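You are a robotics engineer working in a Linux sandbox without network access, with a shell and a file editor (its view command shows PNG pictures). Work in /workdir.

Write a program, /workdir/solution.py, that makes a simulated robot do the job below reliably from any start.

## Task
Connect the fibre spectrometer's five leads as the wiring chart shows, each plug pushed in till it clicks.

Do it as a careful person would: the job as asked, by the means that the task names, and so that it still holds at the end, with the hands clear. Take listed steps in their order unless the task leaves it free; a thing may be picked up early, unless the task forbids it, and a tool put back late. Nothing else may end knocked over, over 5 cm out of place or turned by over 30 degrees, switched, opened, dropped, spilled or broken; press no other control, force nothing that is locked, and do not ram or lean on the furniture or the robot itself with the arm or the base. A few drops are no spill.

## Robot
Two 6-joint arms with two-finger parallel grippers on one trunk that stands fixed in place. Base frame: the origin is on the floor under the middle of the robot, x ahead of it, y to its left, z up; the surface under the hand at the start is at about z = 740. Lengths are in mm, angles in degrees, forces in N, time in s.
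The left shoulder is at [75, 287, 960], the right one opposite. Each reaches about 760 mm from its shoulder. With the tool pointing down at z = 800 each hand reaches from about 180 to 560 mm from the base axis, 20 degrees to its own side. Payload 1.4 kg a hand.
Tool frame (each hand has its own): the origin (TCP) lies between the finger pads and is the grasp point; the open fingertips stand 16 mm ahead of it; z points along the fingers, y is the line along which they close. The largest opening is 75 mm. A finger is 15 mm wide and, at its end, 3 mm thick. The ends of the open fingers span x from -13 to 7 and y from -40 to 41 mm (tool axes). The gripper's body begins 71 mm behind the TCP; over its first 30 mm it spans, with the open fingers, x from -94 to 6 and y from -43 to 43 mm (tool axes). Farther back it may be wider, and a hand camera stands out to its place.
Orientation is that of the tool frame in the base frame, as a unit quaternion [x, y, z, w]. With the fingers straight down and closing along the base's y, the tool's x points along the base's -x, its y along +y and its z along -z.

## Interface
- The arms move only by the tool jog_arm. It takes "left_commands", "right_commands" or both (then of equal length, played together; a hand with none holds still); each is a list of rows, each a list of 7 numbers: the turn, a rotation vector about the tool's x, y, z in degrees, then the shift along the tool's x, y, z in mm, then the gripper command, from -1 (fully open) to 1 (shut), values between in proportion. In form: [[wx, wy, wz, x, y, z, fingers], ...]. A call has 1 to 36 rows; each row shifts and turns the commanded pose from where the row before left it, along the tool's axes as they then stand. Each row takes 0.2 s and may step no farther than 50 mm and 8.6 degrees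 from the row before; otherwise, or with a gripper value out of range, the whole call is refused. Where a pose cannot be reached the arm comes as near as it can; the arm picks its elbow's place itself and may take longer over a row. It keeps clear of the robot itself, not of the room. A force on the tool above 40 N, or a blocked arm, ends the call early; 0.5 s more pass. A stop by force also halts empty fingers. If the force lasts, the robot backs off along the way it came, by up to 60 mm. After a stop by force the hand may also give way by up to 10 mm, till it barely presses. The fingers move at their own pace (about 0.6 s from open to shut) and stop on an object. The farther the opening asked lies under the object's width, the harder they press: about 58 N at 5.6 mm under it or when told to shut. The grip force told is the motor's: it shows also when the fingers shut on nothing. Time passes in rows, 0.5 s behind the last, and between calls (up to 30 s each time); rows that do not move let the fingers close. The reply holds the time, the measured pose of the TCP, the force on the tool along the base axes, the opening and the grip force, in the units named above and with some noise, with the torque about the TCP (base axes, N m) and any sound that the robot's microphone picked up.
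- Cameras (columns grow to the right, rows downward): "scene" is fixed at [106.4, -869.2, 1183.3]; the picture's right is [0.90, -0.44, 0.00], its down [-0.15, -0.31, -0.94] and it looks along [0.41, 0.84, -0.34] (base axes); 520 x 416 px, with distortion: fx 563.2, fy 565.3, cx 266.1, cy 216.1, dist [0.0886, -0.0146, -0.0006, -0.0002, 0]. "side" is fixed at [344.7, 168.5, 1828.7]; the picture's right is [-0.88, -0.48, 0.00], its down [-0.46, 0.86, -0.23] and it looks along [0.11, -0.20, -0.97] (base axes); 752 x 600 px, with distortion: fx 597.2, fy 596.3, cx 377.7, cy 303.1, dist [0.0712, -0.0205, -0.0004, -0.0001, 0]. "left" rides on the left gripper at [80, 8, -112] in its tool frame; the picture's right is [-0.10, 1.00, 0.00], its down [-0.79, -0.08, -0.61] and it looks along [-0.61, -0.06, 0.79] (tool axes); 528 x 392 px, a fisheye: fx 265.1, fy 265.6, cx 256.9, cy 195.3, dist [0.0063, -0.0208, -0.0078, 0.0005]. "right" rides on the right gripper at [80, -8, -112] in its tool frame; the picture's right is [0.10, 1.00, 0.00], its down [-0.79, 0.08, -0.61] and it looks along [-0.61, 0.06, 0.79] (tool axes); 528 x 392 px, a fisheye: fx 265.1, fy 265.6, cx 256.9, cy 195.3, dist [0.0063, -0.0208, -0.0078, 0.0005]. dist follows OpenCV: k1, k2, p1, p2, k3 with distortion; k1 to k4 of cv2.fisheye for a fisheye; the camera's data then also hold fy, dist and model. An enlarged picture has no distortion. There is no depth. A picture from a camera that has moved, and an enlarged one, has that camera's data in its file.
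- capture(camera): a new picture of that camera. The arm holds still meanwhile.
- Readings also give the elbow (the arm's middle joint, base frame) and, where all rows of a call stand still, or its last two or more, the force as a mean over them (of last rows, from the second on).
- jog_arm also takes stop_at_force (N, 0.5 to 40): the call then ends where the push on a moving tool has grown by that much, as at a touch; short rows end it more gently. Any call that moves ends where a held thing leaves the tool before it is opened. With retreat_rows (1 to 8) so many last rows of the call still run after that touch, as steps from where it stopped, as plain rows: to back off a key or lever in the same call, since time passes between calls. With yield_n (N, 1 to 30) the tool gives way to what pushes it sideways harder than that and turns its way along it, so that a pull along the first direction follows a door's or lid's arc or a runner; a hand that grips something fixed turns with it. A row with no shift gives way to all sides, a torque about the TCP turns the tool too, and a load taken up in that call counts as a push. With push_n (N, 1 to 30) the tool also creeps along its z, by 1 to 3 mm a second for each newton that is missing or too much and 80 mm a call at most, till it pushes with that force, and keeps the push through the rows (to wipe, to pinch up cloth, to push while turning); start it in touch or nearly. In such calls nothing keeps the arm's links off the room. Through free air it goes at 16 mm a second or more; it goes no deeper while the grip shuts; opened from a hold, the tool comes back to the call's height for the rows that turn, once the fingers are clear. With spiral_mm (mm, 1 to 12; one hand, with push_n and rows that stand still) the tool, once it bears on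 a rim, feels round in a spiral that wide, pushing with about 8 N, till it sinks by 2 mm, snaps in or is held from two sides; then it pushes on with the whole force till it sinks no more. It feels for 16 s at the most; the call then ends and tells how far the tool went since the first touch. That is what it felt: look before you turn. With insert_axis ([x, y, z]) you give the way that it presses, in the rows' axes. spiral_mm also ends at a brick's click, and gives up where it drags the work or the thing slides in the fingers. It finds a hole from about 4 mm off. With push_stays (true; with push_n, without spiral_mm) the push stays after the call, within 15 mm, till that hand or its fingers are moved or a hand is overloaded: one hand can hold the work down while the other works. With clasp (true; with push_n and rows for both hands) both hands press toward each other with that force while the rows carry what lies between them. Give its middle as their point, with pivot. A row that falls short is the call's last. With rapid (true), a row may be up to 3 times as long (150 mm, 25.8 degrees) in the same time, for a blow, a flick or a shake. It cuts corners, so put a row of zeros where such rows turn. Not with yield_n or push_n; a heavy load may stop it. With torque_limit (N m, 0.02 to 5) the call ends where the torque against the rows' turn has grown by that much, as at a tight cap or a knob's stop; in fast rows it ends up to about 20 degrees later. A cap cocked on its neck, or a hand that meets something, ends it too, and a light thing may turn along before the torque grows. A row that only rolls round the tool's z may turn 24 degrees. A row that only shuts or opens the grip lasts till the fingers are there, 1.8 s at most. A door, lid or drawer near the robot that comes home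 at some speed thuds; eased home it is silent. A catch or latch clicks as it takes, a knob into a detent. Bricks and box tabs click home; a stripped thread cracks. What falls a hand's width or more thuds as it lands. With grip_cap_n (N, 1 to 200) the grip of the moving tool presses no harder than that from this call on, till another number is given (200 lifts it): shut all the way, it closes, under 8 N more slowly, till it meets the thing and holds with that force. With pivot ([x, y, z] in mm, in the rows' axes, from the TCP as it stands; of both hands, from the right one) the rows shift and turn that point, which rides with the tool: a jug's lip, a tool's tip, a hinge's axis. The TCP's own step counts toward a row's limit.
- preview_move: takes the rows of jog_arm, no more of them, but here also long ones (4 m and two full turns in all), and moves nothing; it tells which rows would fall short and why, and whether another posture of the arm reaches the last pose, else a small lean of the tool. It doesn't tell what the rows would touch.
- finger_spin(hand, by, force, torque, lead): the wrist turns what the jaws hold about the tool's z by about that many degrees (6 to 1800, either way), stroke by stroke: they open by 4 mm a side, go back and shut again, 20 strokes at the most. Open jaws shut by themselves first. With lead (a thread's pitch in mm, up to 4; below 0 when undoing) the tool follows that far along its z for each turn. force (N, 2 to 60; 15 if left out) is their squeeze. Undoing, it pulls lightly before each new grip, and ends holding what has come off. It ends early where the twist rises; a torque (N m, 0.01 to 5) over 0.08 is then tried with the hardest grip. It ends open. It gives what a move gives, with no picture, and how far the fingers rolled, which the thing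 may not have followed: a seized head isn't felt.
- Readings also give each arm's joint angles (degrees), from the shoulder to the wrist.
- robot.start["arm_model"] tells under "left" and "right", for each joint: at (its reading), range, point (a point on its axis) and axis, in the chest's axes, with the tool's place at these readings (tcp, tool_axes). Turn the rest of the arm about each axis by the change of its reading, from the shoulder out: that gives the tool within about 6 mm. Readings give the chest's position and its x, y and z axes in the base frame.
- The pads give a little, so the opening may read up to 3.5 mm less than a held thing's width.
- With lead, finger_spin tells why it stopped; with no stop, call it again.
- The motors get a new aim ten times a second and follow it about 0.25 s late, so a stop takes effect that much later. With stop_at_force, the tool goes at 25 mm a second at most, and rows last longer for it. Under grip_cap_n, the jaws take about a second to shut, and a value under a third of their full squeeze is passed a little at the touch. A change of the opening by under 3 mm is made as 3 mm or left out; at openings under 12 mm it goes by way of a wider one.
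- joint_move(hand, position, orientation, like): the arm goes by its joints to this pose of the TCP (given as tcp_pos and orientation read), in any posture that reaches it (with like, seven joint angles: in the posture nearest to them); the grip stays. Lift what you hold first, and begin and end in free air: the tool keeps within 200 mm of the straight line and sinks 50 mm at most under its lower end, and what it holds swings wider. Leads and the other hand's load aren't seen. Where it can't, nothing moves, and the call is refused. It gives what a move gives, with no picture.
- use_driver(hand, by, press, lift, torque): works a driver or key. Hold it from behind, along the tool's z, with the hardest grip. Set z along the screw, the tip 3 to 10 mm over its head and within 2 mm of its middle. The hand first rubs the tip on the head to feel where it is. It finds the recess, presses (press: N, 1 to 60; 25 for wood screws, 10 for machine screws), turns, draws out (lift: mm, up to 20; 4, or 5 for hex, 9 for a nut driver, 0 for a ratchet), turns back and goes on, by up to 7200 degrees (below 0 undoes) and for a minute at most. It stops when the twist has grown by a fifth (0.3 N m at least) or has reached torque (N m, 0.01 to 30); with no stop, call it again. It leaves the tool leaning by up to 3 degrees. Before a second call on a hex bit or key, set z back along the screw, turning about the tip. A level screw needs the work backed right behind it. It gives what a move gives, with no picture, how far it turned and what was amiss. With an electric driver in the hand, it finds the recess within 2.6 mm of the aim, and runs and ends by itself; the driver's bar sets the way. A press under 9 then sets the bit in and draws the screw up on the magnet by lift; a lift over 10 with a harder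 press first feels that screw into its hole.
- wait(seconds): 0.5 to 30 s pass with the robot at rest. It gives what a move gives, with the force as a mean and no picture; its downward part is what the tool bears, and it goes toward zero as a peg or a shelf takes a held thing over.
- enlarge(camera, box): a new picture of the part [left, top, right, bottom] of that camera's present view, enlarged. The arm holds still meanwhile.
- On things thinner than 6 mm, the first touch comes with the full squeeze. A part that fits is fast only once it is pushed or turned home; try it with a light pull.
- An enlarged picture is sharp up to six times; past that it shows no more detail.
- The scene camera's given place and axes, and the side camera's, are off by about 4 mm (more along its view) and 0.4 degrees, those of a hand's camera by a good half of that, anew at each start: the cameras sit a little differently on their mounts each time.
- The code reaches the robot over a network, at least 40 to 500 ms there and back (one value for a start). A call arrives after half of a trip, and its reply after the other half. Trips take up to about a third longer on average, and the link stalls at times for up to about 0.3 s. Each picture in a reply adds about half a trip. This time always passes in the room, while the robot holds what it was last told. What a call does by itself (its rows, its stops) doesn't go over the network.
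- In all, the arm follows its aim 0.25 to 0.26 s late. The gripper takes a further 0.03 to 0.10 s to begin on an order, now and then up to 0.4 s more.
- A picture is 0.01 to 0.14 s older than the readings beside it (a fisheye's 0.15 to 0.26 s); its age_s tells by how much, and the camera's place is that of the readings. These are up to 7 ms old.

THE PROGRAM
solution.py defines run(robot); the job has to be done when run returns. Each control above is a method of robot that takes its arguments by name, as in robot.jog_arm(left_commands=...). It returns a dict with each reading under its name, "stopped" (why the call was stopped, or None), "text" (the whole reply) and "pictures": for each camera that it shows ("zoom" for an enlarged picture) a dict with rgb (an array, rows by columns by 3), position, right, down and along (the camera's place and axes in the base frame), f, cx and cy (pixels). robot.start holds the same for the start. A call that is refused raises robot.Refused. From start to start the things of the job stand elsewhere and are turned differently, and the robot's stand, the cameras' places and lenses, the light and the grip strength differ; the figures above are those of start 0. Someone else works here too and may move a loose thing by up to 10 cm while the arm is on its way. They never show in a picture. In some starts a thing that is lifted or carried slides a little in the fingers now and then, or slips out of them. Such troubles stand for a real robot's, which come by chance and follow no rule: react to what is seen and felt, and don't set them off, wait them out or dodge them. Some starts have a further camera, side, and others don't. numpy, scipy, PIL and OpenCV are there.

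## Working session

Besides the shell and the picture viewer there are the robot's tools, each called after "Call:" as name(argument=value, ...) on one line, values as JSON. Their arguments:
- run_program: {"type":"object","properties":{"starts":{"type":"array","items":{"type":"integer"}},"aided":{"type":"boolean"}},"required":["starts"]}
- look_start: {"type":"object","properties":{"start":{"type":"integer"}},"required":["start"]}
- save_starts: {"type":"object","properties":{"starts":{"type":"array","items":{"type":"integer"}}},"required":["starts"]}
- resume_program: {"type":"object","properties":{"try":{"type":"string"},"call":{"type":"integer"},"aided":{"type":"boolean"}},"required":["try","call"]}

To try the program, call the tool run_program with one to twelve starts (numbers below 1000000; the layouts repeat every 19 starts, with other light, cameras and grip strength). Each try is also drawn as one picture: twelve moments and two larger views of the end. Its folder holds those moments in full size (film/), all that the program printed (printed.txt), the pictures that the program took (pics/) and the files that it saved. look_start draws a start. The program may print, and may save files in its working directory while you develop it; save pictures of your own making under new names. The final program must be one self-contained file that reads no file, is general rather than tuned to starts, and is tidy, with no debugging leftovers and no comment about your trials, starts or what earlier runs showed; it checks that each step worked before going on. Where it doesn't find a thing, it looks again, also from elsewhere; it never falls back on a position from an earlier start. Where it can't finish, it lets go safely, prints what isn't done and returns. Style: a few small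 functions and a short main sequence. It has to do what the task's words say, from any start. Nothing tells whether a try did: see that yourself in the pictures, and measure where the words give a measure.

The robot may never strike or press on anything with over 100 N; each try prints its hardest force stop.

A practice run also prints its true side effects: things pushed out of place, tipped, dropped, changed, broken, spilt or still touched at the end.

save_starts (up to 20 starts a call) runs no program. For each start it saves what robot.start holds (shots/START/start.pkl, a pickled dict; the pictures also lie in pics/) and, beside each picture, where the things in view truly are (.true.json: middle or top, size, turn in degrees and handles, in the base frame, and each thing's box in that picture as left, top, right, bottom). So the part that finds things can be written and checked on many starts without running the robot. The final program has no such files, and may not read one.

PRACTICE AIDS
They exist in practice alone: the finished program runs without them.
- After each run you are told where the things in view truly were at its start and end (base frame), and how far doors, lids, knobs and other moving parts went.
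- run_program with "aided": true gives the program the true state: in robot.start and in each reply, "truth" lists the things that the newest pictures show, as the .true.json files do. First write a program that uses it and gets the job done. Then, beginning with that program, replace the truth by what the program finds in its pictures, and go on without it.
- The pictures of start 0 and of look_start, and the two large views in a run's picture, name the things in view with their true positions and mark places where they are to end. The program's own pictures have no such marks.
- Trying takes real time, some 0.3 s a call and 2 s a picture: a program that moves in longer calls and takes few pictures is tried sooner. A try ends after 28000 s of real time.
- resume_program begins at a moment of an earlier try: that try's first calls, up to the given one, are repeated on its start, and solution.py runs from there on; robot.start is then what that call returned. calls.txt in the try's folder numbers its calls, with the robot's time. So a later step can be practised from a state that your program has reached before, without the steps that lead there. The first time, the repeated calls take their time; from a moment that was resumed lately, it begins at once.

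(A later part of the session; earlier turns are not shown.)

```bash
cd /workdir; sed -n 900,1360p solution.py
```

```text
def anchor(plug, grip):
    """The pose to which a grip is fitted; for one on the cable, that of a plug in line with the cable there."""
    back = grip.back + GRIP_PLACE
    at = int(back - TAIL_START) // TAIL_STEP
    if not 0 < at < len(plug.tail) - 1:
        return graspable(plug.pose)
    x, y, _ = plug.tail[at - 1] - plug.tail[at + 1]
    return frame(plug.tail[at], (0, 0, np.degrees(np.arctan2(y, x)))) @ frame((back, 0, 2.5))


def opening_for(plug, grip):
    return 18 if on_cable(grip) else SHAPES[plug.colour].width + 11 + 25 * abs(np.sin(np.radians(grip.skew)))


@cache
def hand_points(opening):
    """Points all over the fingers, and on the camera's corners, in the tool frame."""
    points = list(product((76, 100), (-20, 20), (-108, -132)))
    for z in np.linspace(16, -70, 18):
        front, thick = np.interp(z, (-55, -35, 0, 16), (-102, -50, -13, -6)), np.interp(z, (-55, -10, 16), (24, 7, 3))
        across = opening / 2 + np.linspace(0, thick, 3)
        points += product(np.linspace(6, front, int(2 - front / 7)), np.r_[across, -across], [z])
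    return np.array(points)


def obstacles(bench, plug):
    """Boxes, each as its pose and half its size, around the units, the sphere's dome and all plugs but this one."""
    boxes = [(frame((60, (unit.left + unit.right) / 2, 0)), (60, (unit.left - unit.right) / 2, unit.height))
             for unit in UNITS] + [(frame((58, -177, 0)), (36, 36, 132))]
    plugs = bench.besides(plug) + list(map(seated, bench.done))
    return boxes + [(other.pose @ frame(PLUG_MIDDLE), (20, SHAPES[other.colour].width / 2 - 1, PLUG_HEIGHT / 2 - 1))
                    for other in plugs]


def has_room(arm, pose, opening, boxes, margin=3):
    points = place(pose, hand_points(opening))
    return (points[:, 2].min() > -5
            and all((abs(place(inv(box), points)) - half).max(1).min() > margin for box, half in boxes)
            and all(map(arm.reaches, (raised(drawn_back(pose, 55), 100), drawn_back(pose, 55), pose))))


def find_grip(arm, bench, plug, socket, shift):
    """A grip with which the arm can take the plug and, unless it is only to be shifted, plug it in; or None."""
    boxes, width = obstacles(bench, plug), SHAPES[plug.colour].width
    if not (on_bench(plug) or shift or bench.setbacks[plug.colour] % 2):
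        return next((grip for grip in PUSHING_GRIPS
                     if has_room(arm, plug.pose @ grip_pose(grip), opening_for(plug, grip), boxes)), None)
    cables = [(frame((-70, done.y, 0)), (70, 5, SOCKET_Z)) for done in bench.done]

    @cache
    def fits(grip):
        return shift or has_room(arm, home(socket) @ grip_pose(grip), width + 8, boxes)
    grips = (grip for grip in (SHIFTING_GRIPS if shift else GRIPS) if fits(grip._replace(skew=0))
             and has_room(arm, anchor(plug, grip) @ grip_pose(grip), opening_for(plug, grip),
                          boxes + on_cable(grip) * cables))
    return [None, *islice(grips, 1 + bench.setbacks[plug.colour] % 4)][-1]


def course(plug, mate):
    """Half a lead from this plug on, as complex numbers on the bench: as it was seen, or else as it would fall."""
    (way, start), (end_way, end) = ((1, 1j) @ each.pose[:2, ::3] for each in (plug, mate))
    if len(plug.tail):
        return *(start - np.arange(0, TAIL_START, 6) * way), *(plug.tail[::2] @ (1, 1j, 0))
    reach, t = 960 - abs(end - start), np.linspace(0, 0.55, 35)
    return tuple((1 - t) ** 2 * ((1 + 2 * t) * start - t * reach * way)
                 + t ** 2 * ((3 - 2 * t) * end - (1 - t) * reach * end_way))


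@cache
def hindrance(own, other, hanging):
    """How much one half lead is in the way at another's plug, and how close to that plug they cross; 1 at most."""
    gaps, backs = abs(np.subtract.outer(own, other)).min(1), np.r_[0, abs(np.diff(own)).cumsum()]
    close = np.interp(gaps, (15, 52) if hanging else (10, 30), (1, 0)) * np.interp(backs, (50, 130), (1, 0))
    return close.max() ** 2, (np.interp(gaps, (10, 25), (1, 0)) * np.interp(backs, (130, 240), (1, 0))).max()


def snag(plug, own, goal, other, theirs):
    """How much another plug's half lead hinders taking this one to a goal.

    If that lead lies on this one and the plug has to pass over it, the two wind round each other.
    """
    close, crossing = hindrance(own, theirs, not on_bench(other))
    passes = (theirs[0].imag - own[0].imag) * (theirs[0].imag - goal) < 0
    return close + crossing * (passes and other.colour in plug.under)


def states(plugs):
    """For each socket: its plug as it is now, and as it will be when it is in."""
    return [(plug or seated(socket), seated(socket)) for socket, plug in zip(CHART, plugs)]


def trouble(plugs):
    """For each socket, how much its loose plug is hindered now, and the least hindrance in all if it goes in first."""
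    ends, cost = states(plugs), np.where(STAGES, np.inf, 0)
    courses = [[[course(end, mate) for mate in ends[i ^ 1]] for end in ends[i]] for i in range(len(CHART))]
    loose = [i for i, plug in enumerate(plugs) if plug]
    for i in loose:
        span = norm((ends[i][1].pose - ends[i ^ 1][0].pose)[:2, 3])
        cost[:, i] += (1 - STAGES[:, i ^ 1]) * max(span - SLACK_SPAN, 0) / 1000
        for j in set(range(len(CHART))) - {i}:
            later = overlaid(plugs[i], CHART[j].colour) if plugs[j] else plugs[i]
            table = np.array([[snag(plug, courses[i][0][0], CHART[i].y, end, theirs) for theirs in both]
                              for plug, end, both in zip((plugs[i], later), ends[j], courses[j])])
            cost[:, i] += table[STAGES[:, j], STAGES[:, j ^ 1]]
    cost[-1], total, now = 0, cost, len(STAGES) - 1 - sum(2 ** i for i in loose)
    for _ in loose:
        total = cost + total.min(1)[NEXT_STAGES]
    return np.nan_to_num(cost[now], posinf=0), total[now]


def moved(plug, spot):
    """The plug as it will lie on another spot. The farther back a bit of its cable is, the less it follows."""
    follow = np.outer(1 - np.arange(len(plug.tail)) * TAIL_STEP / 220, (spot - middle(plug)) * (1, 1, 0))
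    return plug._replace(pose=lying(spot, heading(plug.pose)), tail=plug.tail + follow)


def free_spots(plugs, socket):
    """Spots on which to lay this socket's plug down, each with the trouble in all by way of it; the best first."""
    i, ends, spots = CHART.index(socket), [now for now, _ in states(plugs)], []
    here, mate, before = middle(ends[i]), middle(ends[i ^ 1]), trouble(plugs)[0]
    courses = [course(end, ends[j ^ 1]) for j, end in enumerate(ends)]
    after = [overlaid(plug, socket.colour) for plug in plugs]
    for spot in lattice((-100, (socket.y + here[1]) / 2, PLUG_HEIGHT / 2), NEARER, RIGHT, 80, 240, 20).reshape(-1, 3):
        after[i] = moved(ends[i], spot)
        now, total = trouble(after)
        moving = sum(snag(ends[i], courses[i], spot[1], ends[j], courses[j]) for j in set(range(len(CHART))) - {i})
        useless = (spot[1] - mate[1]) * (-1) ** i < 45 or norm(spot - here) < 35
        spots.append((moving + total.min() + sum(now - before) + before[i] + useless + norm(spot - here) / 600
                      + max(norm(spot - mate) - SLACK_SPAN, 0) / 200, spot))
    return sorted(spots, key=lambda spot: spot[0])


def stretch(arm, y):
    """How far a place in the row lies to the side of the arm's shoulder."""
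    return abs(y - place(arm.base @ arm.chest, arm.points[0])[1])


def nearer_arm(arms, y):
    return make_way(arms, min(arms, key=lambda arm: stretch(arm, y)))


def options(bench):
    """What could be done next, as its cost, the socket, its plug, and whether that is only to be shifted.

    The last resort is to take a plug out again that keeps the fingers from a loose one.
    """
    plugs = bench.charted()
    totals = dict(zip(CHART, trouble(plugs)[1]))
    least = min(totals.values())
    for socket, plug in bench.pairings().items():
        effort = 0.1 * bench.setbacks[plug.colour] + 0.02 * len(bench.open_sockets(plug.colour))
        yield effort + totals[socket] if on_bench(plug) else -1, socket, plug, False
        shifted = free_spots(plugs, socket)[0][0] if least > SHIFT_COST else least
        effort += SHIFT_COST * (1 + bench.shifts[socket])
        yield effort + (shifted if shifted < least else totals[socket]), socket, plug, True
        for other in bench.done:
            if (distance := norm(middle(plug) - home(other)[:3, 3])) < 70:
                yield 100 + distance, other, seated(other), True


def choose(arms, bench):
    """The cheapest step for which an arm has a grip, or None."""
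    def cost(candidate):
        (trouble_left, socket, plug, _), arm = candidate
        strain = sum(max(stretch(arm, y) - 250, 0) for y in (socket.y, middle(plug)[1]))
        return 5000 * trouble_left + strain + 0.2 * norm(middle(plug) - arm.pose()[:3, 3])
    for (_, socket, plug, shift), arm in sorted(product(options(bench), arms), key=cost):
        if grip := find_grip(arm, bench, plug, socket, shift):
            return Step(arm, plug, grip, socket, shift)
    return None


# ---------------------------------------------------------------- handling plugs

AIMS = [(0, 0.3), (0, 1.8), (0, -1.5), (1.8, 0.3), (-1.8, 0.3)]  # left of and above the socket, try by try
PUSH = np.array([1, 0, -0.14])  # a little downward, which spares the soft wrist
LONGEST_LEAD = 95  # with its command farther ahead than this, the arm stops as blocked


def holds(arm):
    return arm.opening == 0 and arm.read("finger_gap") > 2


def sideways(arm, colour):
    """Whether the fingers hold a flat plug by its broad faces, so that it can't go in."""
    return arm.read("finger_gap") < SHAPES[colour].width - 3


def right_gap(gap, width, grip):
    """Whether the shut fingers stand as far apart as they should with nothing else between them."""
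    if on_cable(grip):
        return 1.5 < gap < 6
    return any(-1.9 < gap - size < 0.5 for size in (width, PLUG_HEIGHT))


def last_look(arm, plug, pose, insist):
    """The pose of the plug before the fingers. To insist is to go by the look from above if nothing clear shows."""
    seen, share = plug_close_up(arm.look(middle(plug), 50), plug.colour, plug.pose)
    if share > 0.45 and norm(between(pose, graspable(seen)) / (20, 20, 7, 90, 90, 20)) < 1:
        return graspable(seen)
    if insist:
        return pose
    raise Failed(f"the {plug.colour} plug is not where it was seen")


def grasp(arm, plug, grip, insist):
    """Shuts the fingers on the plug, and gives its pose in the tool frame.

    They shut softly first, to feel that no cable is caught; if one is, they come in again with less room to spare.
    """
    pose, tool, width = anchor(plug, grip), grip_pose(grip), SHAPES[plug.colour].width
    arm.opening = wide = opening_for(plug, grip)
    arm.move(raised(drawn_back(pose @ tool, 40), 100), drawn_back(pose @ tool, 40))
    arm.look()
    if on_bench(plug) and not on_cable(grip):
        pose = last_look(arm, plug, pose, insist)
    for opening in (wide, 10 if on_cable(grip) else width + 3):
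        arm.trim(drawn_back(pose @ tool, 20))
        if opening != wide:
            arm.set_fingers(opening)
        arm.trim(drawn_back(pose @ tool, 7))
        arm.trim(pose @ tool)
        off, gap = between(pose, arm.pose() @ inv(tool)), arm.set_fingers(0, softly=on_bench(plug))
        if right_gap(gap, width, grip):
            arm.set_fingers(0, softly=on_cable(grip))
            return inv(frame(off[:3] * (1, 0, 1)) @ grip_pose(grip._replace(skew=180 * round(grip.skew / 180))))
        arm.set_fingers(wide)
    raise Failed(f"the fingers did not close on the {plug.colour} lead alone")


def let_go(arm):
    """Opens the fingers and draws the hand back and up."""
    if arm.opening == 0:
        arm.set_fingers(max(arm.read("finger_gap"), 10) + 11)
    pose = drawn_back(arm.pose(), 40)
    arm.move(pose, raised(pose, 125))


def lay_down(step, held, bench):
    """Lowers the held plug onto a free spot, flat, and pointing toward the units as far as the wrist allows."""
    arm, colour, now, boxes = step.arm, step.plug.colour, step.arm.pose() @ held, obstacles(bench, step.plug)
    rolls = np.multiply((55, 40), (-1) ** bench.setbacks[colour]) if sideways(arm, colour) else (0,)
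    for _, spot in free_spots(bench.charted(), step.socket):
        if not has_room(arm, lying(spot, 0) @ grip_pose(GRIPS[0]), 28, boxes):
            continue
        for turn, roll in product((0, 0.3, 0.5, 0.7, 1), rolls):
            pose = lying(spot + (0, 0, 1.5 + abs(roll) / 8), turn * heading(now), 0, roll) @ inv(held)
            if has_room(arm, pose, 26, boxes):
                arm.move(raised(arm.pose(), 70), raised(pose, 70), raised(pose, pose[2, 3] + 10))
                arm.trim(pose)
                return
    arm.move(lying((*place(now, PLUG_MIDDLE)[:2], PLUG_HEIGHT / 2 + 3), heading(now)) @ inv(held))


def measure_hold(arm, socket, held):
    """Holds the plug over bare bench, and measures how it sits in the fingers."""
    for x, aside in (-115, 0), (-135, -25), (-135, 25):
        arm.hover((x, socket.y + aside, 72), 5)
        if not holds(arm):
            break
        pose, share = plug_in_hand(arm.picture(place(held, PLUG_MIDDLE), 42), socket.colour, held)
        if share > 0.33 and abs(between(held, pose)[4]) < 12:
            return pose
    raise Failed(f"the {socket.colour} plug has slipped")


def line_up(arm, socket, held, aim):
    """Brings the plug's nose just before the socket, in ever shorter moves."""
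    def before(distance):
        return home(socket) @ frame((-SHAPES[socket.colour].nose - distance, *aim)) @ inv(held)
    arm.move(before(45), before(22))
    arm.look()
    arm.trim(before(14))
    arm.trim(before(9))
    arm.look(home(socket)[:3, 3], 75)
    arm.trim(before(5))
    arm.trim(before(2))


def push_in(arm, socket, held, spot):
    """From this spot before the socket, pushes straight and ever harder till just past the click, then eases off.

    Tells whether the plug sits in the socket.
    """
    nose, trail = SHAPES[socket.colour].nose, inv(arm.reading()) @ arm.command

    def command(ahead, force):
        pose = home(socket) @ frame(spot - ahead * NEARER) @ inv(held)
        return arm.reading_for(pose) @ trail @ arm.give(held[:3, 3], held[:3, :3] @ PUSH * force)
    for force in range(0, 34, 3):
        if arm.lead(command(2, force)) > LONGEST_LEAD or (force > 15 and spot[0] < 2 - nose) or norm(spot[1:]) > 4:
            break
        clicked = "snap" in arm.sounds
        arm.send(command(2, force), pace=10)
        spot = between(home(socket), arm.sighted() @ held)[:3]
        if clicked or norm(arm.read("mean force")) > (24 if "snap" in arm.sounds else 33):
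            break
    arm.send(command(0, force / 2), command(0, force / 15), pace=12)
    return "snap" in arm.sounds or (spot[0] > -nose / 2 and norm(spot[1:]) < 4)


def plug_in(arm, socket, held, boxes):
    if sideways(arm, socket.colour):
        raise Failed(f"the {socket.colour} plug is not flat in the fingers")
    for aim in AIMS:
        held = measure_hold(arm, socket, held)
        if not has_room(arm, home(socket) @ inv(held), SHAPES[socket.colour].width, boxes, margin=0):
            raise Failed(f"the {socket.colour} plug sits askew in the fingers")
        line_up(arm, socket, held, aim)
        try:
            if push_in(arm, socket, held, (0.5 - SHAPES[socket.colour].nose, *aim)):
                return
        except Failed:
            if "snap" in arm.sounds:
                return
        arm.trim(frame(40 * NEARER) @ arm.pose(), pace=8)
    raise Failed(f"the {socket.colour} plug did not go into {socket.name}")


def pull_out(arm, held):
    """Pulls ever harder till the plug comes out of its socket."""
    for _ in range(7):
        arm.send(arm.command @ arm.give(held[:3, 3], -4 * held[:3, :3] @ PUSH), pace=10)
        if (arm.sighted() @ held)[0, 3] < -6:
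            return arm.move(frame(45 * NEARER) @ arm.pose(), pace=10)
    arm.send(arm.reading(), pace=10)
    raise Failed("a plug did not come out")


def carry(step, held, bench):
    """Lifts the plug and plugs it in. If it is only to be shifted or does not go in, lays it down again."""
    arm, plugged = step.arm, False
    try:
        clear = drawn_back(arm.pose(), 40)
        arm.move(clear, raised(clear, 70), pace=15)
        if not step.shift:
            plug_in(arm, step.socket, held, obstacles(bench, step.plug))
            plugged = True
    finally:
        if holds(arm) and not plugged:
            lay_down(step, held, bench)


def carry_out(step, bench):
    """Takes the plug and plugs it in, pushes it home or shifts it. Whatever happens, the hand ends empty and clear."""
    arm, plug, grip, socket, _ = step
    try:
        held = grasp(arm, plug, grip, insist=bench.setbacks[plug.colour] % 2)
        if on_cable(grip):
            arm.trim(frame((-70, 0, 12)) @ arm.pose(), pace=10)
        elif grip in PUSHING_GRIPS:
            push_in(arm, socket, held, between(home(socket), plug.pose)[:3])
        else:
            if not on_bench(plug):
                pull_out(arm, held)
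            carry(step, held, bench)
    finally:
        let_go(arm)


def attempt(step, bench):
    """Carries a step out and looks at what has come of it. A plug that wasn't heard to click gets a second push."""
    arm, plug, _, socket, shift = step
    arm.sounds, worked = "", True
    bench.done.discard(socket)
    bench.note(plug)
    try:
        carry_out(step, bench)
    except Failed as reason:
        print(f"Trying again: {reason}.")
        worked = False
    bench.take(plug)
    y = (arm.pose() @ frame((0, 0, 50)))[1, 3]
    if shift:
        bench.shifts[socket] += 1
        worked &= bench.shifts[socket] < 3
    else:
        if "snap" in arm.sounds or (worked and not on_bench(plug)):
            bench.done.add(socket)
        bench.check(arm, socket)
    if socket not in bench.done:
        bench.setbacks[plug.colour] += not (worked and on_bench(plug))
        bench.survey(arm, y)


# ---------------------------------------------------------------- the job

def search(arms, bench, socket):
    """Looks for a socket's plug: strip by strip, from a little elsewhere each time, and in the socket itself."""
    bench.searches += 1
    for y in sorted(np.arange(250, -700, -STRIP) + 40 * (bench.searches % 3 - 1), key=lambda y: abs(y - socket.y)):
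        bench.survey(nearer_arm(arms, y), y, lean=bench.searches % 2 * 10)
        if all(other.colour != socket.colour for other in bench.missing()):
            return
    for other in bench.open_sockets(socket.colour):
        bench.check(nearer_arm(arms, other.y), other)


def advance(arms, bench):
    """Chooses a step, looks afresh at its plug, and carries it out."""
    seen, sought = [], set()
    for _ in range(5):
        for socket in bench.missing():
            if socket.colour not in sought:
                sought.add(socket.colour)
                search(arms, bench, socket)
        step = choose(arms, bench)
        if step is None:
            bench.setbacks["search"] += 1
            bench.loose = []
            raise Failed("no plug was found that could be taken")
        make_way(arms, step.arm)
        if not on_bench(step.plug) or any(plug is step.plug for plug in seen):
            break
        seen += bench.survey(step.arm, middle(step.plug)[1])
    attempt(step, bench)


def get_bearings(arms, bench):
    left, right = arms
    calibrate(make_way(arms, left), UNITS[1], 180)
    for y in range(250, -200, -STRIP):
        bench.survey(left, y)
    calibrate(make_way(arms, right), UNITS[3], place(inv(left.base), (0, -355, 0))[1])
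    for y in range(-625, -200, STRIP):
        bench.survey(right, y)


def connect_all(arms, bench):
    for _ in range(4 * len(CHART)):
        try:
            if bench.open_sockets():
                advance(arms, bench)
            else:
                for socket in sorted(CHART, key=lambda socket: -socket.y):
                    bench.check(nearer_arm(arms, socket.y), socket)
                if not bench.open_sockets():
                    return
        except Failed as reason:
            print(f"Trying again: {reason}.")
        if max(bench.setbacks.values(), default=0) > 6:
            return


def run(robot):
    marks, bench = known_marks(), Bench()
    arms = [Arm(robot, side, marks) for side in ("left", "right")]
    try:
        get_bearings(arms, bench)
        connect_all(arms, bench)
    except Failed as reason:
        print(f"Stopped: {reason}.")
    for arm in arms:
        with suppress(Failed):
            park(arm)
    for socket in bench.open_sockets():
        print(f"Not done: the {socket.colour} plug is not in {socket.name}.")
    print(f"{len(bench.done)} of {len(CHART)} plugs are in.")
```

Call:
run_program(starts=[150,151,152,153,154,155,156,157,158,159,160,161], aided=false)

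```text
start 150: the program ran to its end; ended at 1146 s after 766 calls; force stops 0; side effects: none; picture: runs/035_start150/film.png
truly, at the start (base frame, mm): power lead middle [312.0, 390.0, 743.0]; black plug middle [438.0, 369.0, 746.0], turned -122.0 degrees; black plug middle [387.0, 287.0, 746.0], turned -122.0 degrees; fibre lead middle [302.0, 70.0, 743.0]; orange plug middle [371.0, 182.0, 746.0], turned -53.0 degrees; orange plug middle [426.0, 102.0, 746.0], turned -52.0 degrees; shutter lead middle [381.0, 27.0, 743.0]; green plug middle [510.0, 18.0, 746.0], turned -115.0 degrees; green plug middle [468.0, -69.0, 746.0], turned -115.0 degrees; fibre lead middle [334.0, -194.0, 743.0]; blue plug middle [462.0, -175.0, 746.0], turned -103.0 degrees; blue plug middle [440.0, -268.0, 746.0], turned -103.0 degrees; data lead middle [406.0, -350.0, 743.0]; red plug middle [532.0, -360.0, 746.0], turned -117.0 degrees; red plug middle [489.0, -446.0, 746.0], turned -117.0 degrees
truly, at the end (base frame, mm): power lead middle [426.0, 239.0, 758.0]; black plug middle [541.0, 295.0, 780.0], turned -90.0 degrees; black plug middle [541.0, 190.0, 780.0], turned -90.0 degrees; fibre lead middle [427.0, 56.0, 758.0]; orange plug middle [543.0, 135.0, 780.0], turned -90.0 degrees; orange plug middle [543.0, -15.0, 780.0], turned -90.0 degrees; shutter lead middle [438.0, -43.0, 756.0]; green plug middle [542.0, 80.0, 780.0], turned -90.0 degrees; green plug middle [542.0, -165.0, 780.0], turned -91.0 degrees; fibre lead middle [427.0, -141.0, 758.0]; blue plug middle [543.0, -69.0, 780.0], turned -90.0 degrees; blue plug middle [543.0, -220.0, 780.0], turned -90.0 degrees; data lead middle [426.0, -326.0, 758.0]; red plug middle [540.0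, -275.0, 780.0], turned -90.0 degrees; red plug middle [540.0, -385.0, 780.0], turned -90.0 degrees
10 of 10 plugs are in.

start 151: the program ran to its end; ended at 840 s after 751 calls; force stops 0; side effects: none; picture: runs/035_start151/film.png
truly, at the start (base frame, mm): power lead middle [308.0, 297.0, 743.0]; black plug middle [418.0, 360.0, 746.0], turned -82.0 degrees; black plug middle [431.0, 265.0, 746.0], turned -82.0 degrees; fibre lead middle [255.0, 79.0, 742.0]; orange plug middle [362.0, 151.0, 746.0], turned -78.0 degrees; orange plug middle [382.0, 57.0, 746.0], turned -78.0 degrees; shutter lead middle [310.0, 0.0, 743.0]; green plug middle [439.0, 0.0, 746.0], turned -112.0 degrees; green plug middle [403.0, -89.0, 746.0], turned -112.0 degrees; fibre lead middle [364.0, -91.0, 743.0]; blue plug middle [488.0, -53.0, 746.0], turned -95.0 degrees; blue plug middle [480.0, -149.0, 746.0], turned -95.0 degrees; data lead middle [337.0, -420.0, 743.0]; red plug middle [434.0, -338.0, 746.0], turned -72.0 degrees; red plug middle [463.0, -429.0, 746.0], turned -72.0 degrees
truly, at the end (base frame, mm): power lead middle [425.0, 238.0, 759.0]; black plug middle [541.0, 295.0, 780.0], turned -90.0 degrees; black plug middle [541.0, 190.0, 780.0], turned -90.0 degrees; fibre lead middle [427.0, 56.0, 758.0]; orange plug middle [543.0, 135.0, 780.0], turned -90.0 degrees; orange plug middle [543.0, -15.0, 780.0], turned -90.0 degrees; shutter lead middle [438.0, -44.0, 757.0]; green plug middle [542.0, 80.0, 780.0], turned -90.0 degrees; green plug middle [542.0, -165.0, 780.0], turned -90.0 degrees; fibre lead middle [427.0, -147.0, 758.0]; blue plug middle [543.0, -69.0, 780.0], turned -90.0 degrees; blue plug middle [543.0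, -220.0, 780.0], turned -90.0 degrees; data lead middle [426.0, -326.0, 758.0]; red plug middle [540.0, -275.0, 780.0], turned -90.0 degrees; red plug middle [540.0, -385.0, 780.0], turned -90.0 degrees
10 of 10 plugs are in.

start 152: the program ran to its end; ended at 859 s after 762 calls; force stops 0; side effects: none; picture: runs/035_start152/film.png
truly, at the start (base frame, mm): power lead middle [400.0, 178.0, 743.0]; black plug middle [508.0, 245.0, 746.0], turned -81.0 degrees; black plug middle [524.0, 150.0, 746.0], turned -81.0 degrees; fibre lead middle [280.0, 120.0, 742.0]; orange plug middle [400.0, 169.0, 747.0], turned -89.0 degrees; orange plug middle [400.0, 73.0, 746.0], turned -89.0 degrees; shutter lead middle [383.0, -42.0, 743.0]; green plug middle [498.0, 15.0, 746.0], turned -85.0 degrees; green plug middle [506.0, -80.0, 746.0], turned -85.0 degrees; fibre lead middle [361.0, -239.0, 743.0]; blue plug middle [454.0, -148.0, 746.0], turned -67.0 degrees; blue plug middle [490.0, -236.0, 747.0], turned -69.0 degrees; data lead middle [384.0, -312.0, 743.0]; red plug middle [507.0, -286.0, 746.0], turned -97.0 degrees; red plug middle [492.0, -380.0, 746.0], turned -99.0 degrees
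truly, at the end (base frame, mm): power lead middle [429.0, 232.0, 756.0]; black plug middle [541.0, 295.0, 780.0], turned -90.0 degrees; black plug middle [541.0, 190.0, 780.0], turned -90.0 degrees; fibre lead middle [427.0, 63.0, 758.0]; orange plug middle [543.0, 135.0, 780.0], turned -90.0 degrees; orange plug middle [543.0, -15.0, 780.0], turned -90.0 degrees; shutter lead middle [438.0, -44.0, 757.0]; green plug middle [542.0, 80.0, 780.0], turned -90.0 degrees; green plug middle [542.0, -165.0, 780.0], turned -91.0 degrees; fibre lead middle [431.0, -157.0, 755.0]; blue plug middle [543.0, -69.0, 780.0], turned -90.0 degrees; blue plug middle [543.0, -220.0, 780.0], turned -90.0 degrees; data lead middle [436.0, -307.0, 755.0]; red plug middle [540.0, -275.0, 780.0], turned -90.0 degrees; red plug middle [540.0, -385.0, 780.0], turned -90.0 degrees
10 of 10 plugs are in.

start 153: the program ran to its end; ended at 947 s after 739 calls; force stops 0; side effects: none; picture: runs/035_start153/film.png
truly, at the start (base frame, mm): power lead middle [393.0, 442.0, 743.0]; black plug middle [504.0, 504.0, 746.0], turned -83.0 degrees; black plug middle [516.0, 409.0, 746.0], turned -83.0 degrees; fibre lead middle [376.0, 132.0, 743.0]; orange plug middle [501.0, 166.0, 746.0], turned -96.0 degrees; orange plug middle [490.0, 71.0, 746.0], turned -96.0 degrees; shutter lead middle [280.0, 21.0, 742.0]; green plug middle [409.0, 20.0, 746.0], turned -112.0 degrees; green plug middle [373.0, -69.0, 747.0], turned -112.0 degrees; fibre lead middle [372.0, -108.0, 743.0]; blue plug middle [477.0, -65.0, 746.0], turned -77.0 degrees; blue plug middle [498.0, -158.0, 746.0], turned -77.0 degrees; data lead middle [384.0, -268.0, 743.0]; red plug middle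 [510.0, -253.0, 746.0], turned -106.0 degrees; red plug middle [484.0, -346.0, 746.0], turned -106.0 degrees
truly, at the end (base frame, mm): power lead middle [425.0, 339.0, 758.0]; black plug middle [541.0, 395.0, 780.0], turned -90.0 degrees; black plug middle [541.0, 290.0, 780.0], turned -90.0 degrees; fibre lead middle [427.0, 163.0, 757.0]; orange plug middle [543.0, 235.0, 780.0], turned -90.0 degrees; orange plug middle [543.0, 85.0, 780.0], turned -90.0 degrees; shutter lead middle [437.0, 59.0, 759.0]; green plug middle [542.0, 180.0, 780.0], turned -90.0 degrees; green plug middle [542.0, -65.0, 780.0], turned -90.0 degrees; fibre lead middle [433.0, -22.0, 758.0]; blue plug middle [543.0, 31.0, 780.0], turned -90.0 degrees; blue plug middle [543.0, -120.0, 780.0], turned -90.0 degrees; data lead middle [426.0, -227.0, 758.0]; red plug middle [540.0, -175.0, 780.0], turned -90.0 degrees; red plug middle [540.0, -285.0, 780.0], turned -90.0 degrees
10 of 10 plugs are in.

start 154: the program ran to its end; ended at 829 s after 766 calls; force stops 0; side effects: none; picture: runs/035_start154/film.png
truly, at the start (base frame, mm): power lead middle [310.0, 377.0, 743.0]; black plug middle [421.0, 439.0, 746.0], turned -83.0 degrees; black plug middle [433.0, 344.0, 746.0], turned -83.0 degrees; fibre lead middle [403.0, 276.0, 743.0]; orange plug middle [523.0, 326.0, 746.0], turned -89.0 degrees; orange plug middle [524.0, 230.0, 746.0], turned -89.0 degrees; shutter lead middle [366.0, 87.0, 743.0]; green plug middle [485.0, 135.0, 746.0], turned -90.0 degrees; green plug middle [485.0, 39.0, 746.0], turned -90.0 degrees; fibre lead middle [355.0, -83.0, 743.0]; blue plug middle [457.0, -3.0, 746.0], turned -74.0 degrees; blue plug middle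 [484.0, -96.0, 746.0], turned -74.0 degrees; data lead middle [270.0, -105.0, 742.0]; red plug middle [397.0, -106.0, 746.0], turned -113.0 degrees; red plug middle [359.0, -194.0, 746.0], turned -113.0 degrees
truly, at the end (base frame, mm): power lead middle [426.0, 338.0, 758.0]; black plug middle [541.0, 395.0, 780.0], turned -90.0 degrees; black plug middle [541.0, 290.0, 780.0], turned -90.0 degrees; fibre lead middle [427.0, 157.0, 758.0]; orange plug middle [543.0, 235.0, 780.0], turned -90.0 degrees; orange plug middle [543.0, 85.0, 780.0], turned -90.0 degrees; shutter lead middle [437.0, 58.0, 759.0]; green plug middle [542.0, 180.0, 780.0], turned -89.0 degrees; green plug middle [542.0, -65.0, 780.0], turned -90.0 degrees; fibre lead middle [429.0, -33.0, 757.0]; blue plug middle [543.0, 31.0, 780.0], turned -90.0 degrees; blue plug middle [543.0, -120.0, 780.0], turned -90.0 degrees; data lead middle [426.0, -235.0, 758.0]; red plug middle [540.0, -175.0, 780.0], turned -90.0 degrees; red plug middle [540.0, -285.0, 780.0], turned -90.0 degrees
10 of 10 plugs are in.

start 155: the program ran to its end; ended at 969 s after 750 calls; force stops 0; side effects: none; picture: runs/035_start155/film.png
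truly, at the start (base frame, mm): power lead middle [280.0, 371.0, 742.0]; black plug middle [375.0, 455.0, 746.0], turned -72.0 degrees; black plug middle [406.0, 364.0, 746.0], turned -73.0 degrees; fibre lead middle [257.0, 262.0, 741.0]; orange plug middle [387.0, 262.0, 746.0], turned -108.0 degrees; orange plug middle [350.0, 175.0, 746.0], turned -112.0 degrees; shutter lead middle [325.0, -3.0, 743.0]; green plug middle [412.0, 92.0, 746.0], turned -65.0 degrees; green plug middle [453.0, 5.0, 746.0], turned -65.0 degrees; fibre lead middle [324.0, -84.0, 743.0]; blue plug middle [453.0, -72.0, 747.0], turned -105.0 degrees; blue plug middle [425.0, -164.0, 746.0], turned -106.0 degrees; data lead middle [412.0, -231.0, 743.0]; red plug middle [537.0, -214.0, 746.0], turned -105.0 degrees; red plug middle [513.0, -307.0, 746.0], turned -105.0 degrees
truly, at the end (base frame, mm): power lead middle [426.0, 339.0, 758.0]; black plug middle [541.0, 395.0, 780.0], turned -90.0 degrees; black plug middle [541.0, 290.0, 780.0], turned -90.0 degrees; fibre lead middle [427.0, 156.0, 758.0]; orange plug middle [543.0, 235.0, 780.0], turned -90.0 degrees; orange plug middle [543.0, 85.0, 780.0], turned -90.0 degrees; shutter lead middle [437.0, 55.0, 758.0]; green plug middle [542.0, 180.0, 780.0], turned -90.0 degrees; green plug middle [542.0, -65.0, 780.0], turned -90.0 degrees; fibre lead middle [428.0, -49.0, 757.0]; blue plug middle [543.0, 31.0, 780.0], turned -90.0 degrees; blue plug middle [543.0, -120.0, 780.0], turned -90.0 degrees; data lead middle [426.0, -226.0, 758.0]; red plug middle [540.0, -175.0, 780.0], turned -90.0 degrees; red plug middle [540.0, -285.0, 780.0], turned -90.0 degrees
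10 of 10 plugs are in.

start 156: the program ran to its end; ended at 931 s after 683 calls; force stops 0; side effects: none; picture: runs/035_start156/film.png
truly, at the start (base frame, mm): power lead middle [368.0, 423.0, 743.0]; black plug middle [493.0, 401.0, 746.0], turned -122.0 degrees; black plug middle [442.0, 320.0, 746.0], turned -122.0 degrees; fibre lead middle [317.0, 106.0, 743.0]; orange plug middle [446.0, 130.0, 746.0], turned -101.0 degrees; orange plug middle [422.0, 35.0, 746.0], turned -100.0 degrees; shutter lead middle [372.0, 56.0, 743.0]; green plug middle [495.0, 91.0, 746.0], turned -95.0 degrees; green plug middle [486.0, -4.0, 746.0], turned -95.0 degrees; fibre lead middle [416.0, -80.0, 743.0]; blue plug middle [544.0, -66.0, 746.0], turned -106.0 degrees; blue plug middle [519.0, -159.0, 746.0], turned -106.0 degrees; data lead middle [404.0, -287.0, 743.0]; red plug middle [526.0, -252.0, 746.0], turned -97.0 degrees; red plug middle [515.0, -348.0, 746.0], turned -97.0 degrees
truly, at the end (base frame, mm): power lead middle [425.0, 289.0, 758.0]; black plug middle [541.0, 345.0, 780.0], turned -90.0 degrees; black plug middle [541.0, 240.0, 780.0], turned -90.0 degrees; fibre lead middle [427.0, 111.0, 758.0]; orange plug middle [543.0, 185.0, 780.0], turned -90.0 degrees; orange plug middle [543.0, 35.0, 780.0], turned -90.0 degrees; shutter lead middle [438.0, 5.0, 757.0]; green plug middle [542.0, 130.0, 780.0], turned -90.0 degrees; green plug middle [542.0, -115.0, 780.0], turned -91.0 degrees; fibre lead middle [428.0, -97.0, 756.0]; blue plug middle [543.0, -19.0, 780.0], turned -90.0 degrees; blue plug middle [543.0, -170.0, 780.0], turned -90.0 degrees; data lead middle [426.0, -284.0, 758.0]; red plug middle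 [540.0, -225.0, 780.0], turned -90.0 degrees; red plug middle [540.0, -335.0, 780.0], turned -90.0 degrees
10 of 10 plugs are in.

start 157: the program ran to its end; ended at 1022 s after 790 calls; force stops 0; side effects: none; picture: runs/035_start157/film.png
truly, at the start (base frame, mm): power lead middle [286.0, 291.0, 742.0]; black plug middle [351.0, 400.0, 746.0], turned -53.0 degrees; black plug middle [409.0, 323.0, 746.0], turned -53.0 degrees; fibre lead middle [377.0, 286.0, 743.0]; orange plug middle [490.0, 333.0, 746.0], turned -84.0 degrees; orange plug middle [499.0, 237.0, 746.0], turned -84.0 degrees; shutter lead middle [377.0, 49.0, 743.0]; green plug middle [484.0, 122.0, 746.0], turned -78.0 degrees; green plug middle [504.0, 28.0, 746.0], turned -78.0 degrees; fibre lead middle [403.0, -123.0, 743.0]; blue plug middle [524.0, -78.0, 746.0], turned -91.0 degrees; blue plug middle [522.0, -174.0, 746.0], turned -91.0 degrees; data lead middle [353.0, -276.0, 743.0]; red plug middle [447.0, -191.0, 746.0], turned -70.0 degrees; red plug middle [480.0, -281.0, 746.0], turned -70.0 degrees
truly, at the end (base frame, mm): power lead middle [425.0, 347.0, 759.0]; black plug middle [541.0, 395.0, 780.0], turned -90.0 degrees; black plug middle [541.0, 290.0, 780.0], turned -90.0 degrees; fibre lead middle [429.0, 171.0, 757.0]; orange plug middle [543.0, 235.0, 780.0], turned -90.0 degrees; orange plug middle [543.0, 85.0, 780.0], turned -90.0 degrees; shutter lead middle [438.0, 61.0, 757.0]; green plug middle [542.0, 180.0, 780.0], turned -90.0 degrees; green plug middle [542.0, -65.0, 780.0], turned -90.0 degrees; fibre lead middle [427.0, -43.0, 757.0]; blue plug middle [543.0, 31.0, 780.0], turned -90.0 degrees; blue plug middle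 [543.0, -120.0, 780.0], turned -90.0 degrees; data lead middle [426.0, -226.0, 758.0]; red plug middle [540.0, -175.0, 780.0], turned -90.0 degrees; red plug middle [540.0, -285.0, 780.0], turned -90.0 degrees
10 of 10 plugs are in.

start 158: the program ran to its end; ended at 1090 s after 1084 calls; force stops 0; side effects: none; picture: runs/035_start158/film.png
truly, at the start (base frame, mm): power lead middle [229.0, 479.0, 742.0]; black plug middle [356.0, 492.0, 746.0], turned -106.0 degrees; black plug middle [329.0, 400.0, 746.0], turned -106.0 degrees; fibre lead middle [257.0, 263.0, 743.0]; orange plug middle [379.0, 305.0, 746.0], turned -93.0 degrees; orange plug middle [374.0, 209.0, 746.0], turned -93.0 degrees; shutter lead middle [306.0, 62.0, 743.0]; green plug middle [405.0, 146.0, 746.0], turned -72.0 degrees; green plug middle [435.0, 54.0, 746.0], turned -72.0 degrees; fibre lead middle [329.0, -106.0, 743.0]; blue plug middle [425.0, -19.0, 746.0], turned -69.0 degrees; blue plug middle [459.0, -108.0, 746.0], turned -69.0 degrees; data lead middle [373.0, -348.0, 743.0]; red plug middle [452.0, -249.0, 746.0], turned -61.0 degrees; red plug middle [499.0, -333.0, 746.0], turned -61.0 degrees
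truly, at the end (base frame, mm): power lead middle [375.0, 388.0, 758.0]; black plug middle [491.0, 445.0, 780.0], turned -90.0 degrees; black plug middle [491.0, 340.0, 780.0], turned -90.0 degrees; fibre lead middle [377.0, 206.0, 758.0]; orange plug middle [493.0, 285.0, 780.0], turned -89.0 degrees; orange plug middle [493.0, 135.0, 780.0], turned -90.0 degrees; shutter lead middle [388.0, 110.0, 757.0]; green plug middle [492.0, 230.0, 780.0], turned -90.0 degrees; green plug middle [492.0, -15.0, 780.0], turned -90.0 degrees; fibre lead middle [377.0, 8.0, 758.0]; blue plug middle [493.0, 81.0, 780.0], turned -90.0 degrees; blue plug middle [493.0, -70.0, 780.0], turned -90.0 degrees; data lead middle [376.0, -178.0, 758.0]; red plug middle [490.0, -125.0, 780.0], turned -90.0 degrees; red plug middle [490.0, -235.0, 780.0], turned -90.0 degrees
Trying again: the black plug did not go into power unit OUT.
10 of 10 plugs are in.

start 159: the program ran to its end; ended at 831 s after 745 calls; force stops 1, the hardest at 40 N; side effects: none; picture: runs/035_start159/film.png
truly, at the start (base frame, mm): power lead middle [382.0, 413.0, 743.0]; black plug middle [505.0, 381.0, 746.0], turned -127.0 degrees; black plug middle [447.0, 304.0, 746.0], turned -127.0 degrees; fibre lead middle [285.0, 102.0, 742.0]; orange plug middle [400.0, 162.0, 746.0], turned -84.0 degrees; orange plug middle [409.0, 66.0, 746.0], turned -84.0 degrees; shutter lead middle [321.0, -26.0, 743.0]; green plug middle [449.0, -12.0, 746.0], turned -105.0 degrees; green plug middle [424.0, -104.0, 746.0], turned -105.0 degrees; fibre lead middle [413.0, -309.0, 742.0]; blue plug middle [511.0, -242.0, 746.0], turned -67.0 degrees; blue plug middle [548.0, -330.0, 746.0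], turned -67.0 degrees; data lead middle [362.0, -411.0, 743.0]; red plug middle [483.0, -372.0, 746.0], turned -95.0 degrees; red plug middle [475.0, -468.0, 746.0], turned -95.0 degrees
truly, at the end (base frame, mm): power lead middle [425.0, 239.0, 758.0]; black plug middle [541.0, 295.0, 780.0], turned -90.0 degrees; black plug middle [541.0, 190.0, 780.0], turned -90.0 degrees; fibre lead middle [427.0, 64.0, 757.0]; orange plug middle [543.0, 135.0, 780.0], turned -90.0 degrees; orange plug middle [543.0, -15.0, 780.0], turned -90.0 degrees; shutter lead middle [437.0, -47.0, 758.0]; green plug middle [542.0, 80.0, 780.0], turned -90.0 degrees; green plug middle [542.0, -165.0, 780.0], turned -91.0 degrees; fibre lead middle [429.0, -127.0, 758.0]; blue plug middle [543.0, -69.0, 780.0], turned -90.0 degrees; blue plug middle [543.0, -220.0, 780.0], turned -90.0 degrees; data lead middle [426.0, -327.0, 758.0]; red plug middle [540.0, -275.0, 780.0], turned -90.0 degrees; red plug middle [540.0, -385.0, 780.0], turned -90.0 degrees
Trying again: the right arm could not finish a move.
10 of 10 plugs are in.

start 160: the program ran to its end; ended at 809 s after 726 calls; force stops 0; side effects: none; picture: runs/035_start160/film.png
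truly, at the start (base frame, mm): power lead middle [332.0, 455.0, 743.0]; black plug middle [455.0, 423.0, 746.0], turned -127.0 degrees; black plug middle [397.0, 346.0, 746.0], turned -127.0 degrees; fibre lead middle [266.0, 220.0, 743.0]; orange plug middle [372.0, 295.0, 746.0], turned -77.0 degrees; orange plug middle [394.0, 202.0, 746.0], turned -77.0 degrees; shutter lead middle [324.0, 48.0, 743.0]; green plug middle [439.0, 105.0, 746.0], turned -86.0 degrees; green plug middle [446.0, 9.0, 746.0], turned -86.0 degrees; fibre lead middle [318.0, -106.0, 743.0]; blue plug middle [435.0, -53.0, 746.0], turned -87.0 degrees; blue plug middle [440.0, -149.0, 746.0], turned -87.0 degrees; data lead middle [280.0, -310.0, 743.0]; red plug middle [381.0, -234.0, 746.0], turned -76.0 degrees; red plug middle [405.0, -327.0, 746.0], turned -76.0 degrees
truly, at the end (base frame, mm): power lead middle [375.0, 339.0, 758.0]; black plug middle [491.0, 395.0, 780.0], turned -90.0 degrees; black plug middle [491.0, 290.0, 780.0], turned -90.0 degrees; fibre lead middle [377.0, 157.0, 758.0]; orange plug middle [493.0, 235.0, 780.0], turned -90.0 degrees; orange plug middle [493.0, 85.0, 780.0], turned -90.0 degrees; shutter lead middle [388.0, 60.0, 757.0]; green plug middle [492.0, 180.0, 780.0], turned -90.0 degrees; green plug middle [492.0, -65.0, 780.0], turned -90.0 degrees; fibre lead middle [377.0, -41.0, 758.0]; blue plug middle [493.0, 31.0, 780.0], turned -90.0 degrees; blue plug middle [493.0, -120.0, 780.0], turned -90.0 degrees; data lead middle [376.0, -226.0, 758.0]; red plug middle [490.0, -175.0, 780.0], turned -90.0 degrees; red plug middle [490.0, -285.0, 780.0], turned -90.0 degrees
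10 of 10 plugs are in.

start 161: the program ran to its end; ended at 1303 s after 894 calls; force stops 0; side effects: none; picture: runs/035_start161/film.png
truly, at the start (base frame, mm): power lead middle [344.0, 453.0, 743.0]; black plug middle [472.0, 450.0, 746.0], turned -113.0 degrees; black plug middle [433.0, 362.0, 746.0], turned -113.0 degrees; fibre lead middle [357.0, 199.0, 743.0]; orange plug middle [461.0, 275.0, 746.0], turned -75.0 degrees; orange plug middle [485.0, 182.0, 746.0], turned -75.0 degrees; shutter lead middle [370.0, 63.0, 743.0]; green plug middle [495.0, 92.0, 746.0], turned -99.0 degrees; green plug middle [480.0, -2.0, 746.0], turned -99.0 degrees; fibre lead middle [351.0, -114.0, 743.0]; blue plug middle [462.0, -47.0, 746.0], turned -81.0 degrees; blue plug middle [477.0, -142.0, 746.0], turned -81.0 degrees; data lead middle [267.0, -142.0, 741.0]; red plug middle [381.0, -85.0, 747.0], turned -86.0 degrees; red plug middle [388.0, -181.0, 746.0], turned -86.0 degrees
truly, at the end (base frame, mm): power lead middle [426.0, 339.0, 759.0]; black plug middle [541.0, 395.0, 780.0], turned -90.0 degrees; black plug middle [541.0, 290.0, 780.0], turned -90.0 degrees; fibre lead middle [427.0, 157.0, 758.0]; orange plug middle [543.0, 235.0, 780.0], turned -90.0 degrees; orange plug middle [543.0, 85.0, 780.0], turned -90.0 degrees; shutter lead middle [438.0, 56.0, 756.0]; green plug middle [542.0, 180.0, 780.0], turned -90.0 degrees; green plug middle [542.0, -65.0, 780.0], turned -91.0 degrees; fibre lead middle [427.0, -42.0, 758.0]; blue plug middle [543.0, 31.0, 780.0], turned -90.0 degrees; blue plug middle [543.0, -120.0, 780.0], turned -90.0 degrees; data lead middle [426.0, -234.0, 758.0]; red plug middle [540.0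, -175.0, 780.0], turned -90.0 degrees; red plug middle [540.0, -285.0, 780.0], turned -90.0 degrees
10 of 10 plugs are in.
```

```bash
cd /workdir; ls runs/035_start159 runs/035_start159/film; ls runs/035_start159/pics | wc -l; ls runs/035_start159/pics | head -5; head -c 1500 runs/035_start159/calls.txt; grep -n -i "stop\|force" runs/035_start159/calls.txt | head; ls dev
```

```text
runs/035_start159:
calls.txt
film
film.png
pics
printed.txt
solution.py

runs/035_start159/film:
00_0s.png
01_36s.png
02_62s.png
03_101s.png
04_148s.png
05_208s.png
06_261s.png
07_364s.png
08_500s.png
09_652s.png
10_723s.png
11_831s.png
554
000_left.json
000_left.png
000_right.json
000_right.png
000_scene.json
1 3.3 s jog_arm
2 6.1 s jog_arm
3 7.2 s wait
4 7.3 s capture
5 10.2 s jog_arm
6 11.3 s wait
7 11.4 s capture
8 14.0 s jog_arm
9 15.1 s wait
10 15.2 s capture
11 17.1 s jog_arm
12 18.2 s wait
13 18.3 s capture
14 18.5 s enlarge
15 20.6 s jog_arm
16 21.8 s wait
17 21.9 s capture
18 22.1 s enlarge
19 24.0 s jog_arm
20 25.1 s wait
21 25.2 s capture
22 25.4 s enlarge
23 27.6 s jog_arm
24 28.6 s wait
25 28.8 s capture
26 29.0 s enlarge
27 31.1 s jog_arm
28 32.2 s wait
29 32.3 s capture
30 35.2 s jog_arm
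31 36.4 s wait
32 36.4 s capture
33 37.6 s preview_move
34 40.4 s jog_arm
35 40.5 s enlarge
36 40.7 s preview_move
37 42.1 s jog_arm
38 43.2 s wait
39 43.3 s capture
40 43.6 s enlarge
41 44.0 s enlarge
42 44.5 s preview_move
43 46.5 s jog_arm
44 47.6 s wait
45 47.7 s capture
46 48.0 s enlarge
47 48.4 s enlarge
48 48.9 s preview_move
49 50.9 s jog_arm
50 52.0 s wait
51 52.1 s capture
52 52.5 s enlarge
53 53.0 s enlarge
54 53.4 s preview_move
55 55.5 s jog_arm
56 56.5 s wait
57 56.6 s capture
58 57.0 s enlarge
59 57.4 s enlarge
60 62.2 s jog_arm
61 65.1 s jog_arm
62 66.2 s wait
63 66.3 s capture
64 69.3 s jog_arm
65 70.4 s wait
66 70.5 s capture
67 73.2 s jog_arm
68 74.3 s wait
69 74.4 s capture
70 76.4 s jog_arm
71 77.5 s wait
72 77.6 s capture
73 77.8 s enlarge
74 79.9 s jog_arm
75 81.0 s wait
76 81.1 s capture
77 81.4 s enlarge
78 83.1 s jog_arm
79 84.2 s wait
80 84.3 s capture
81 84.7 s enlarge
82 86.8 s jog_arm
83 87.9 s wait
84 88.0 s capture
85 88.4 s enlarge
86 90.6 s jog_arm
ba.pkl
ba.py
base.py
blk.py
brief.py
build.py
cal1.py
cal2.py
cam.py
carry.py
chart.py
col.py
coll.py
cross.py
db.py
des.py
ds.py
dse.py
dsl.py
dsv.py
e1.py
ed.py
errfit.py
fing.py
gcov.py
grid.py
grip.py
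hand.pkl
hook.py
hooks.py
hz.py
ih.py
ins.py
kick.py
lib.py
lint.py
m.py
m2.py
m3.py
model.py
mont.py
mosaic.py
mov.py
odd.py
ortho.py
pics.py
reach.py
rec.py
reg.py
reg2.py
replay.py
res.pkl
rough.py
shf.py
shfit.py
show.py
shv.py
sim.py
sim2.py
stiff.py
stiff2.py
sv.py
svo.py
t1.py
t2.py
t_h3.py
t_hand.py
t_hand2.py
t_tail.py
t_tilt.py
tips.py
tr.py
x_bear.py
x_cam.py
x_go.py
x_ins.py
x_prev.py
x_pull.py
x_shape.py
x_survey.py
```

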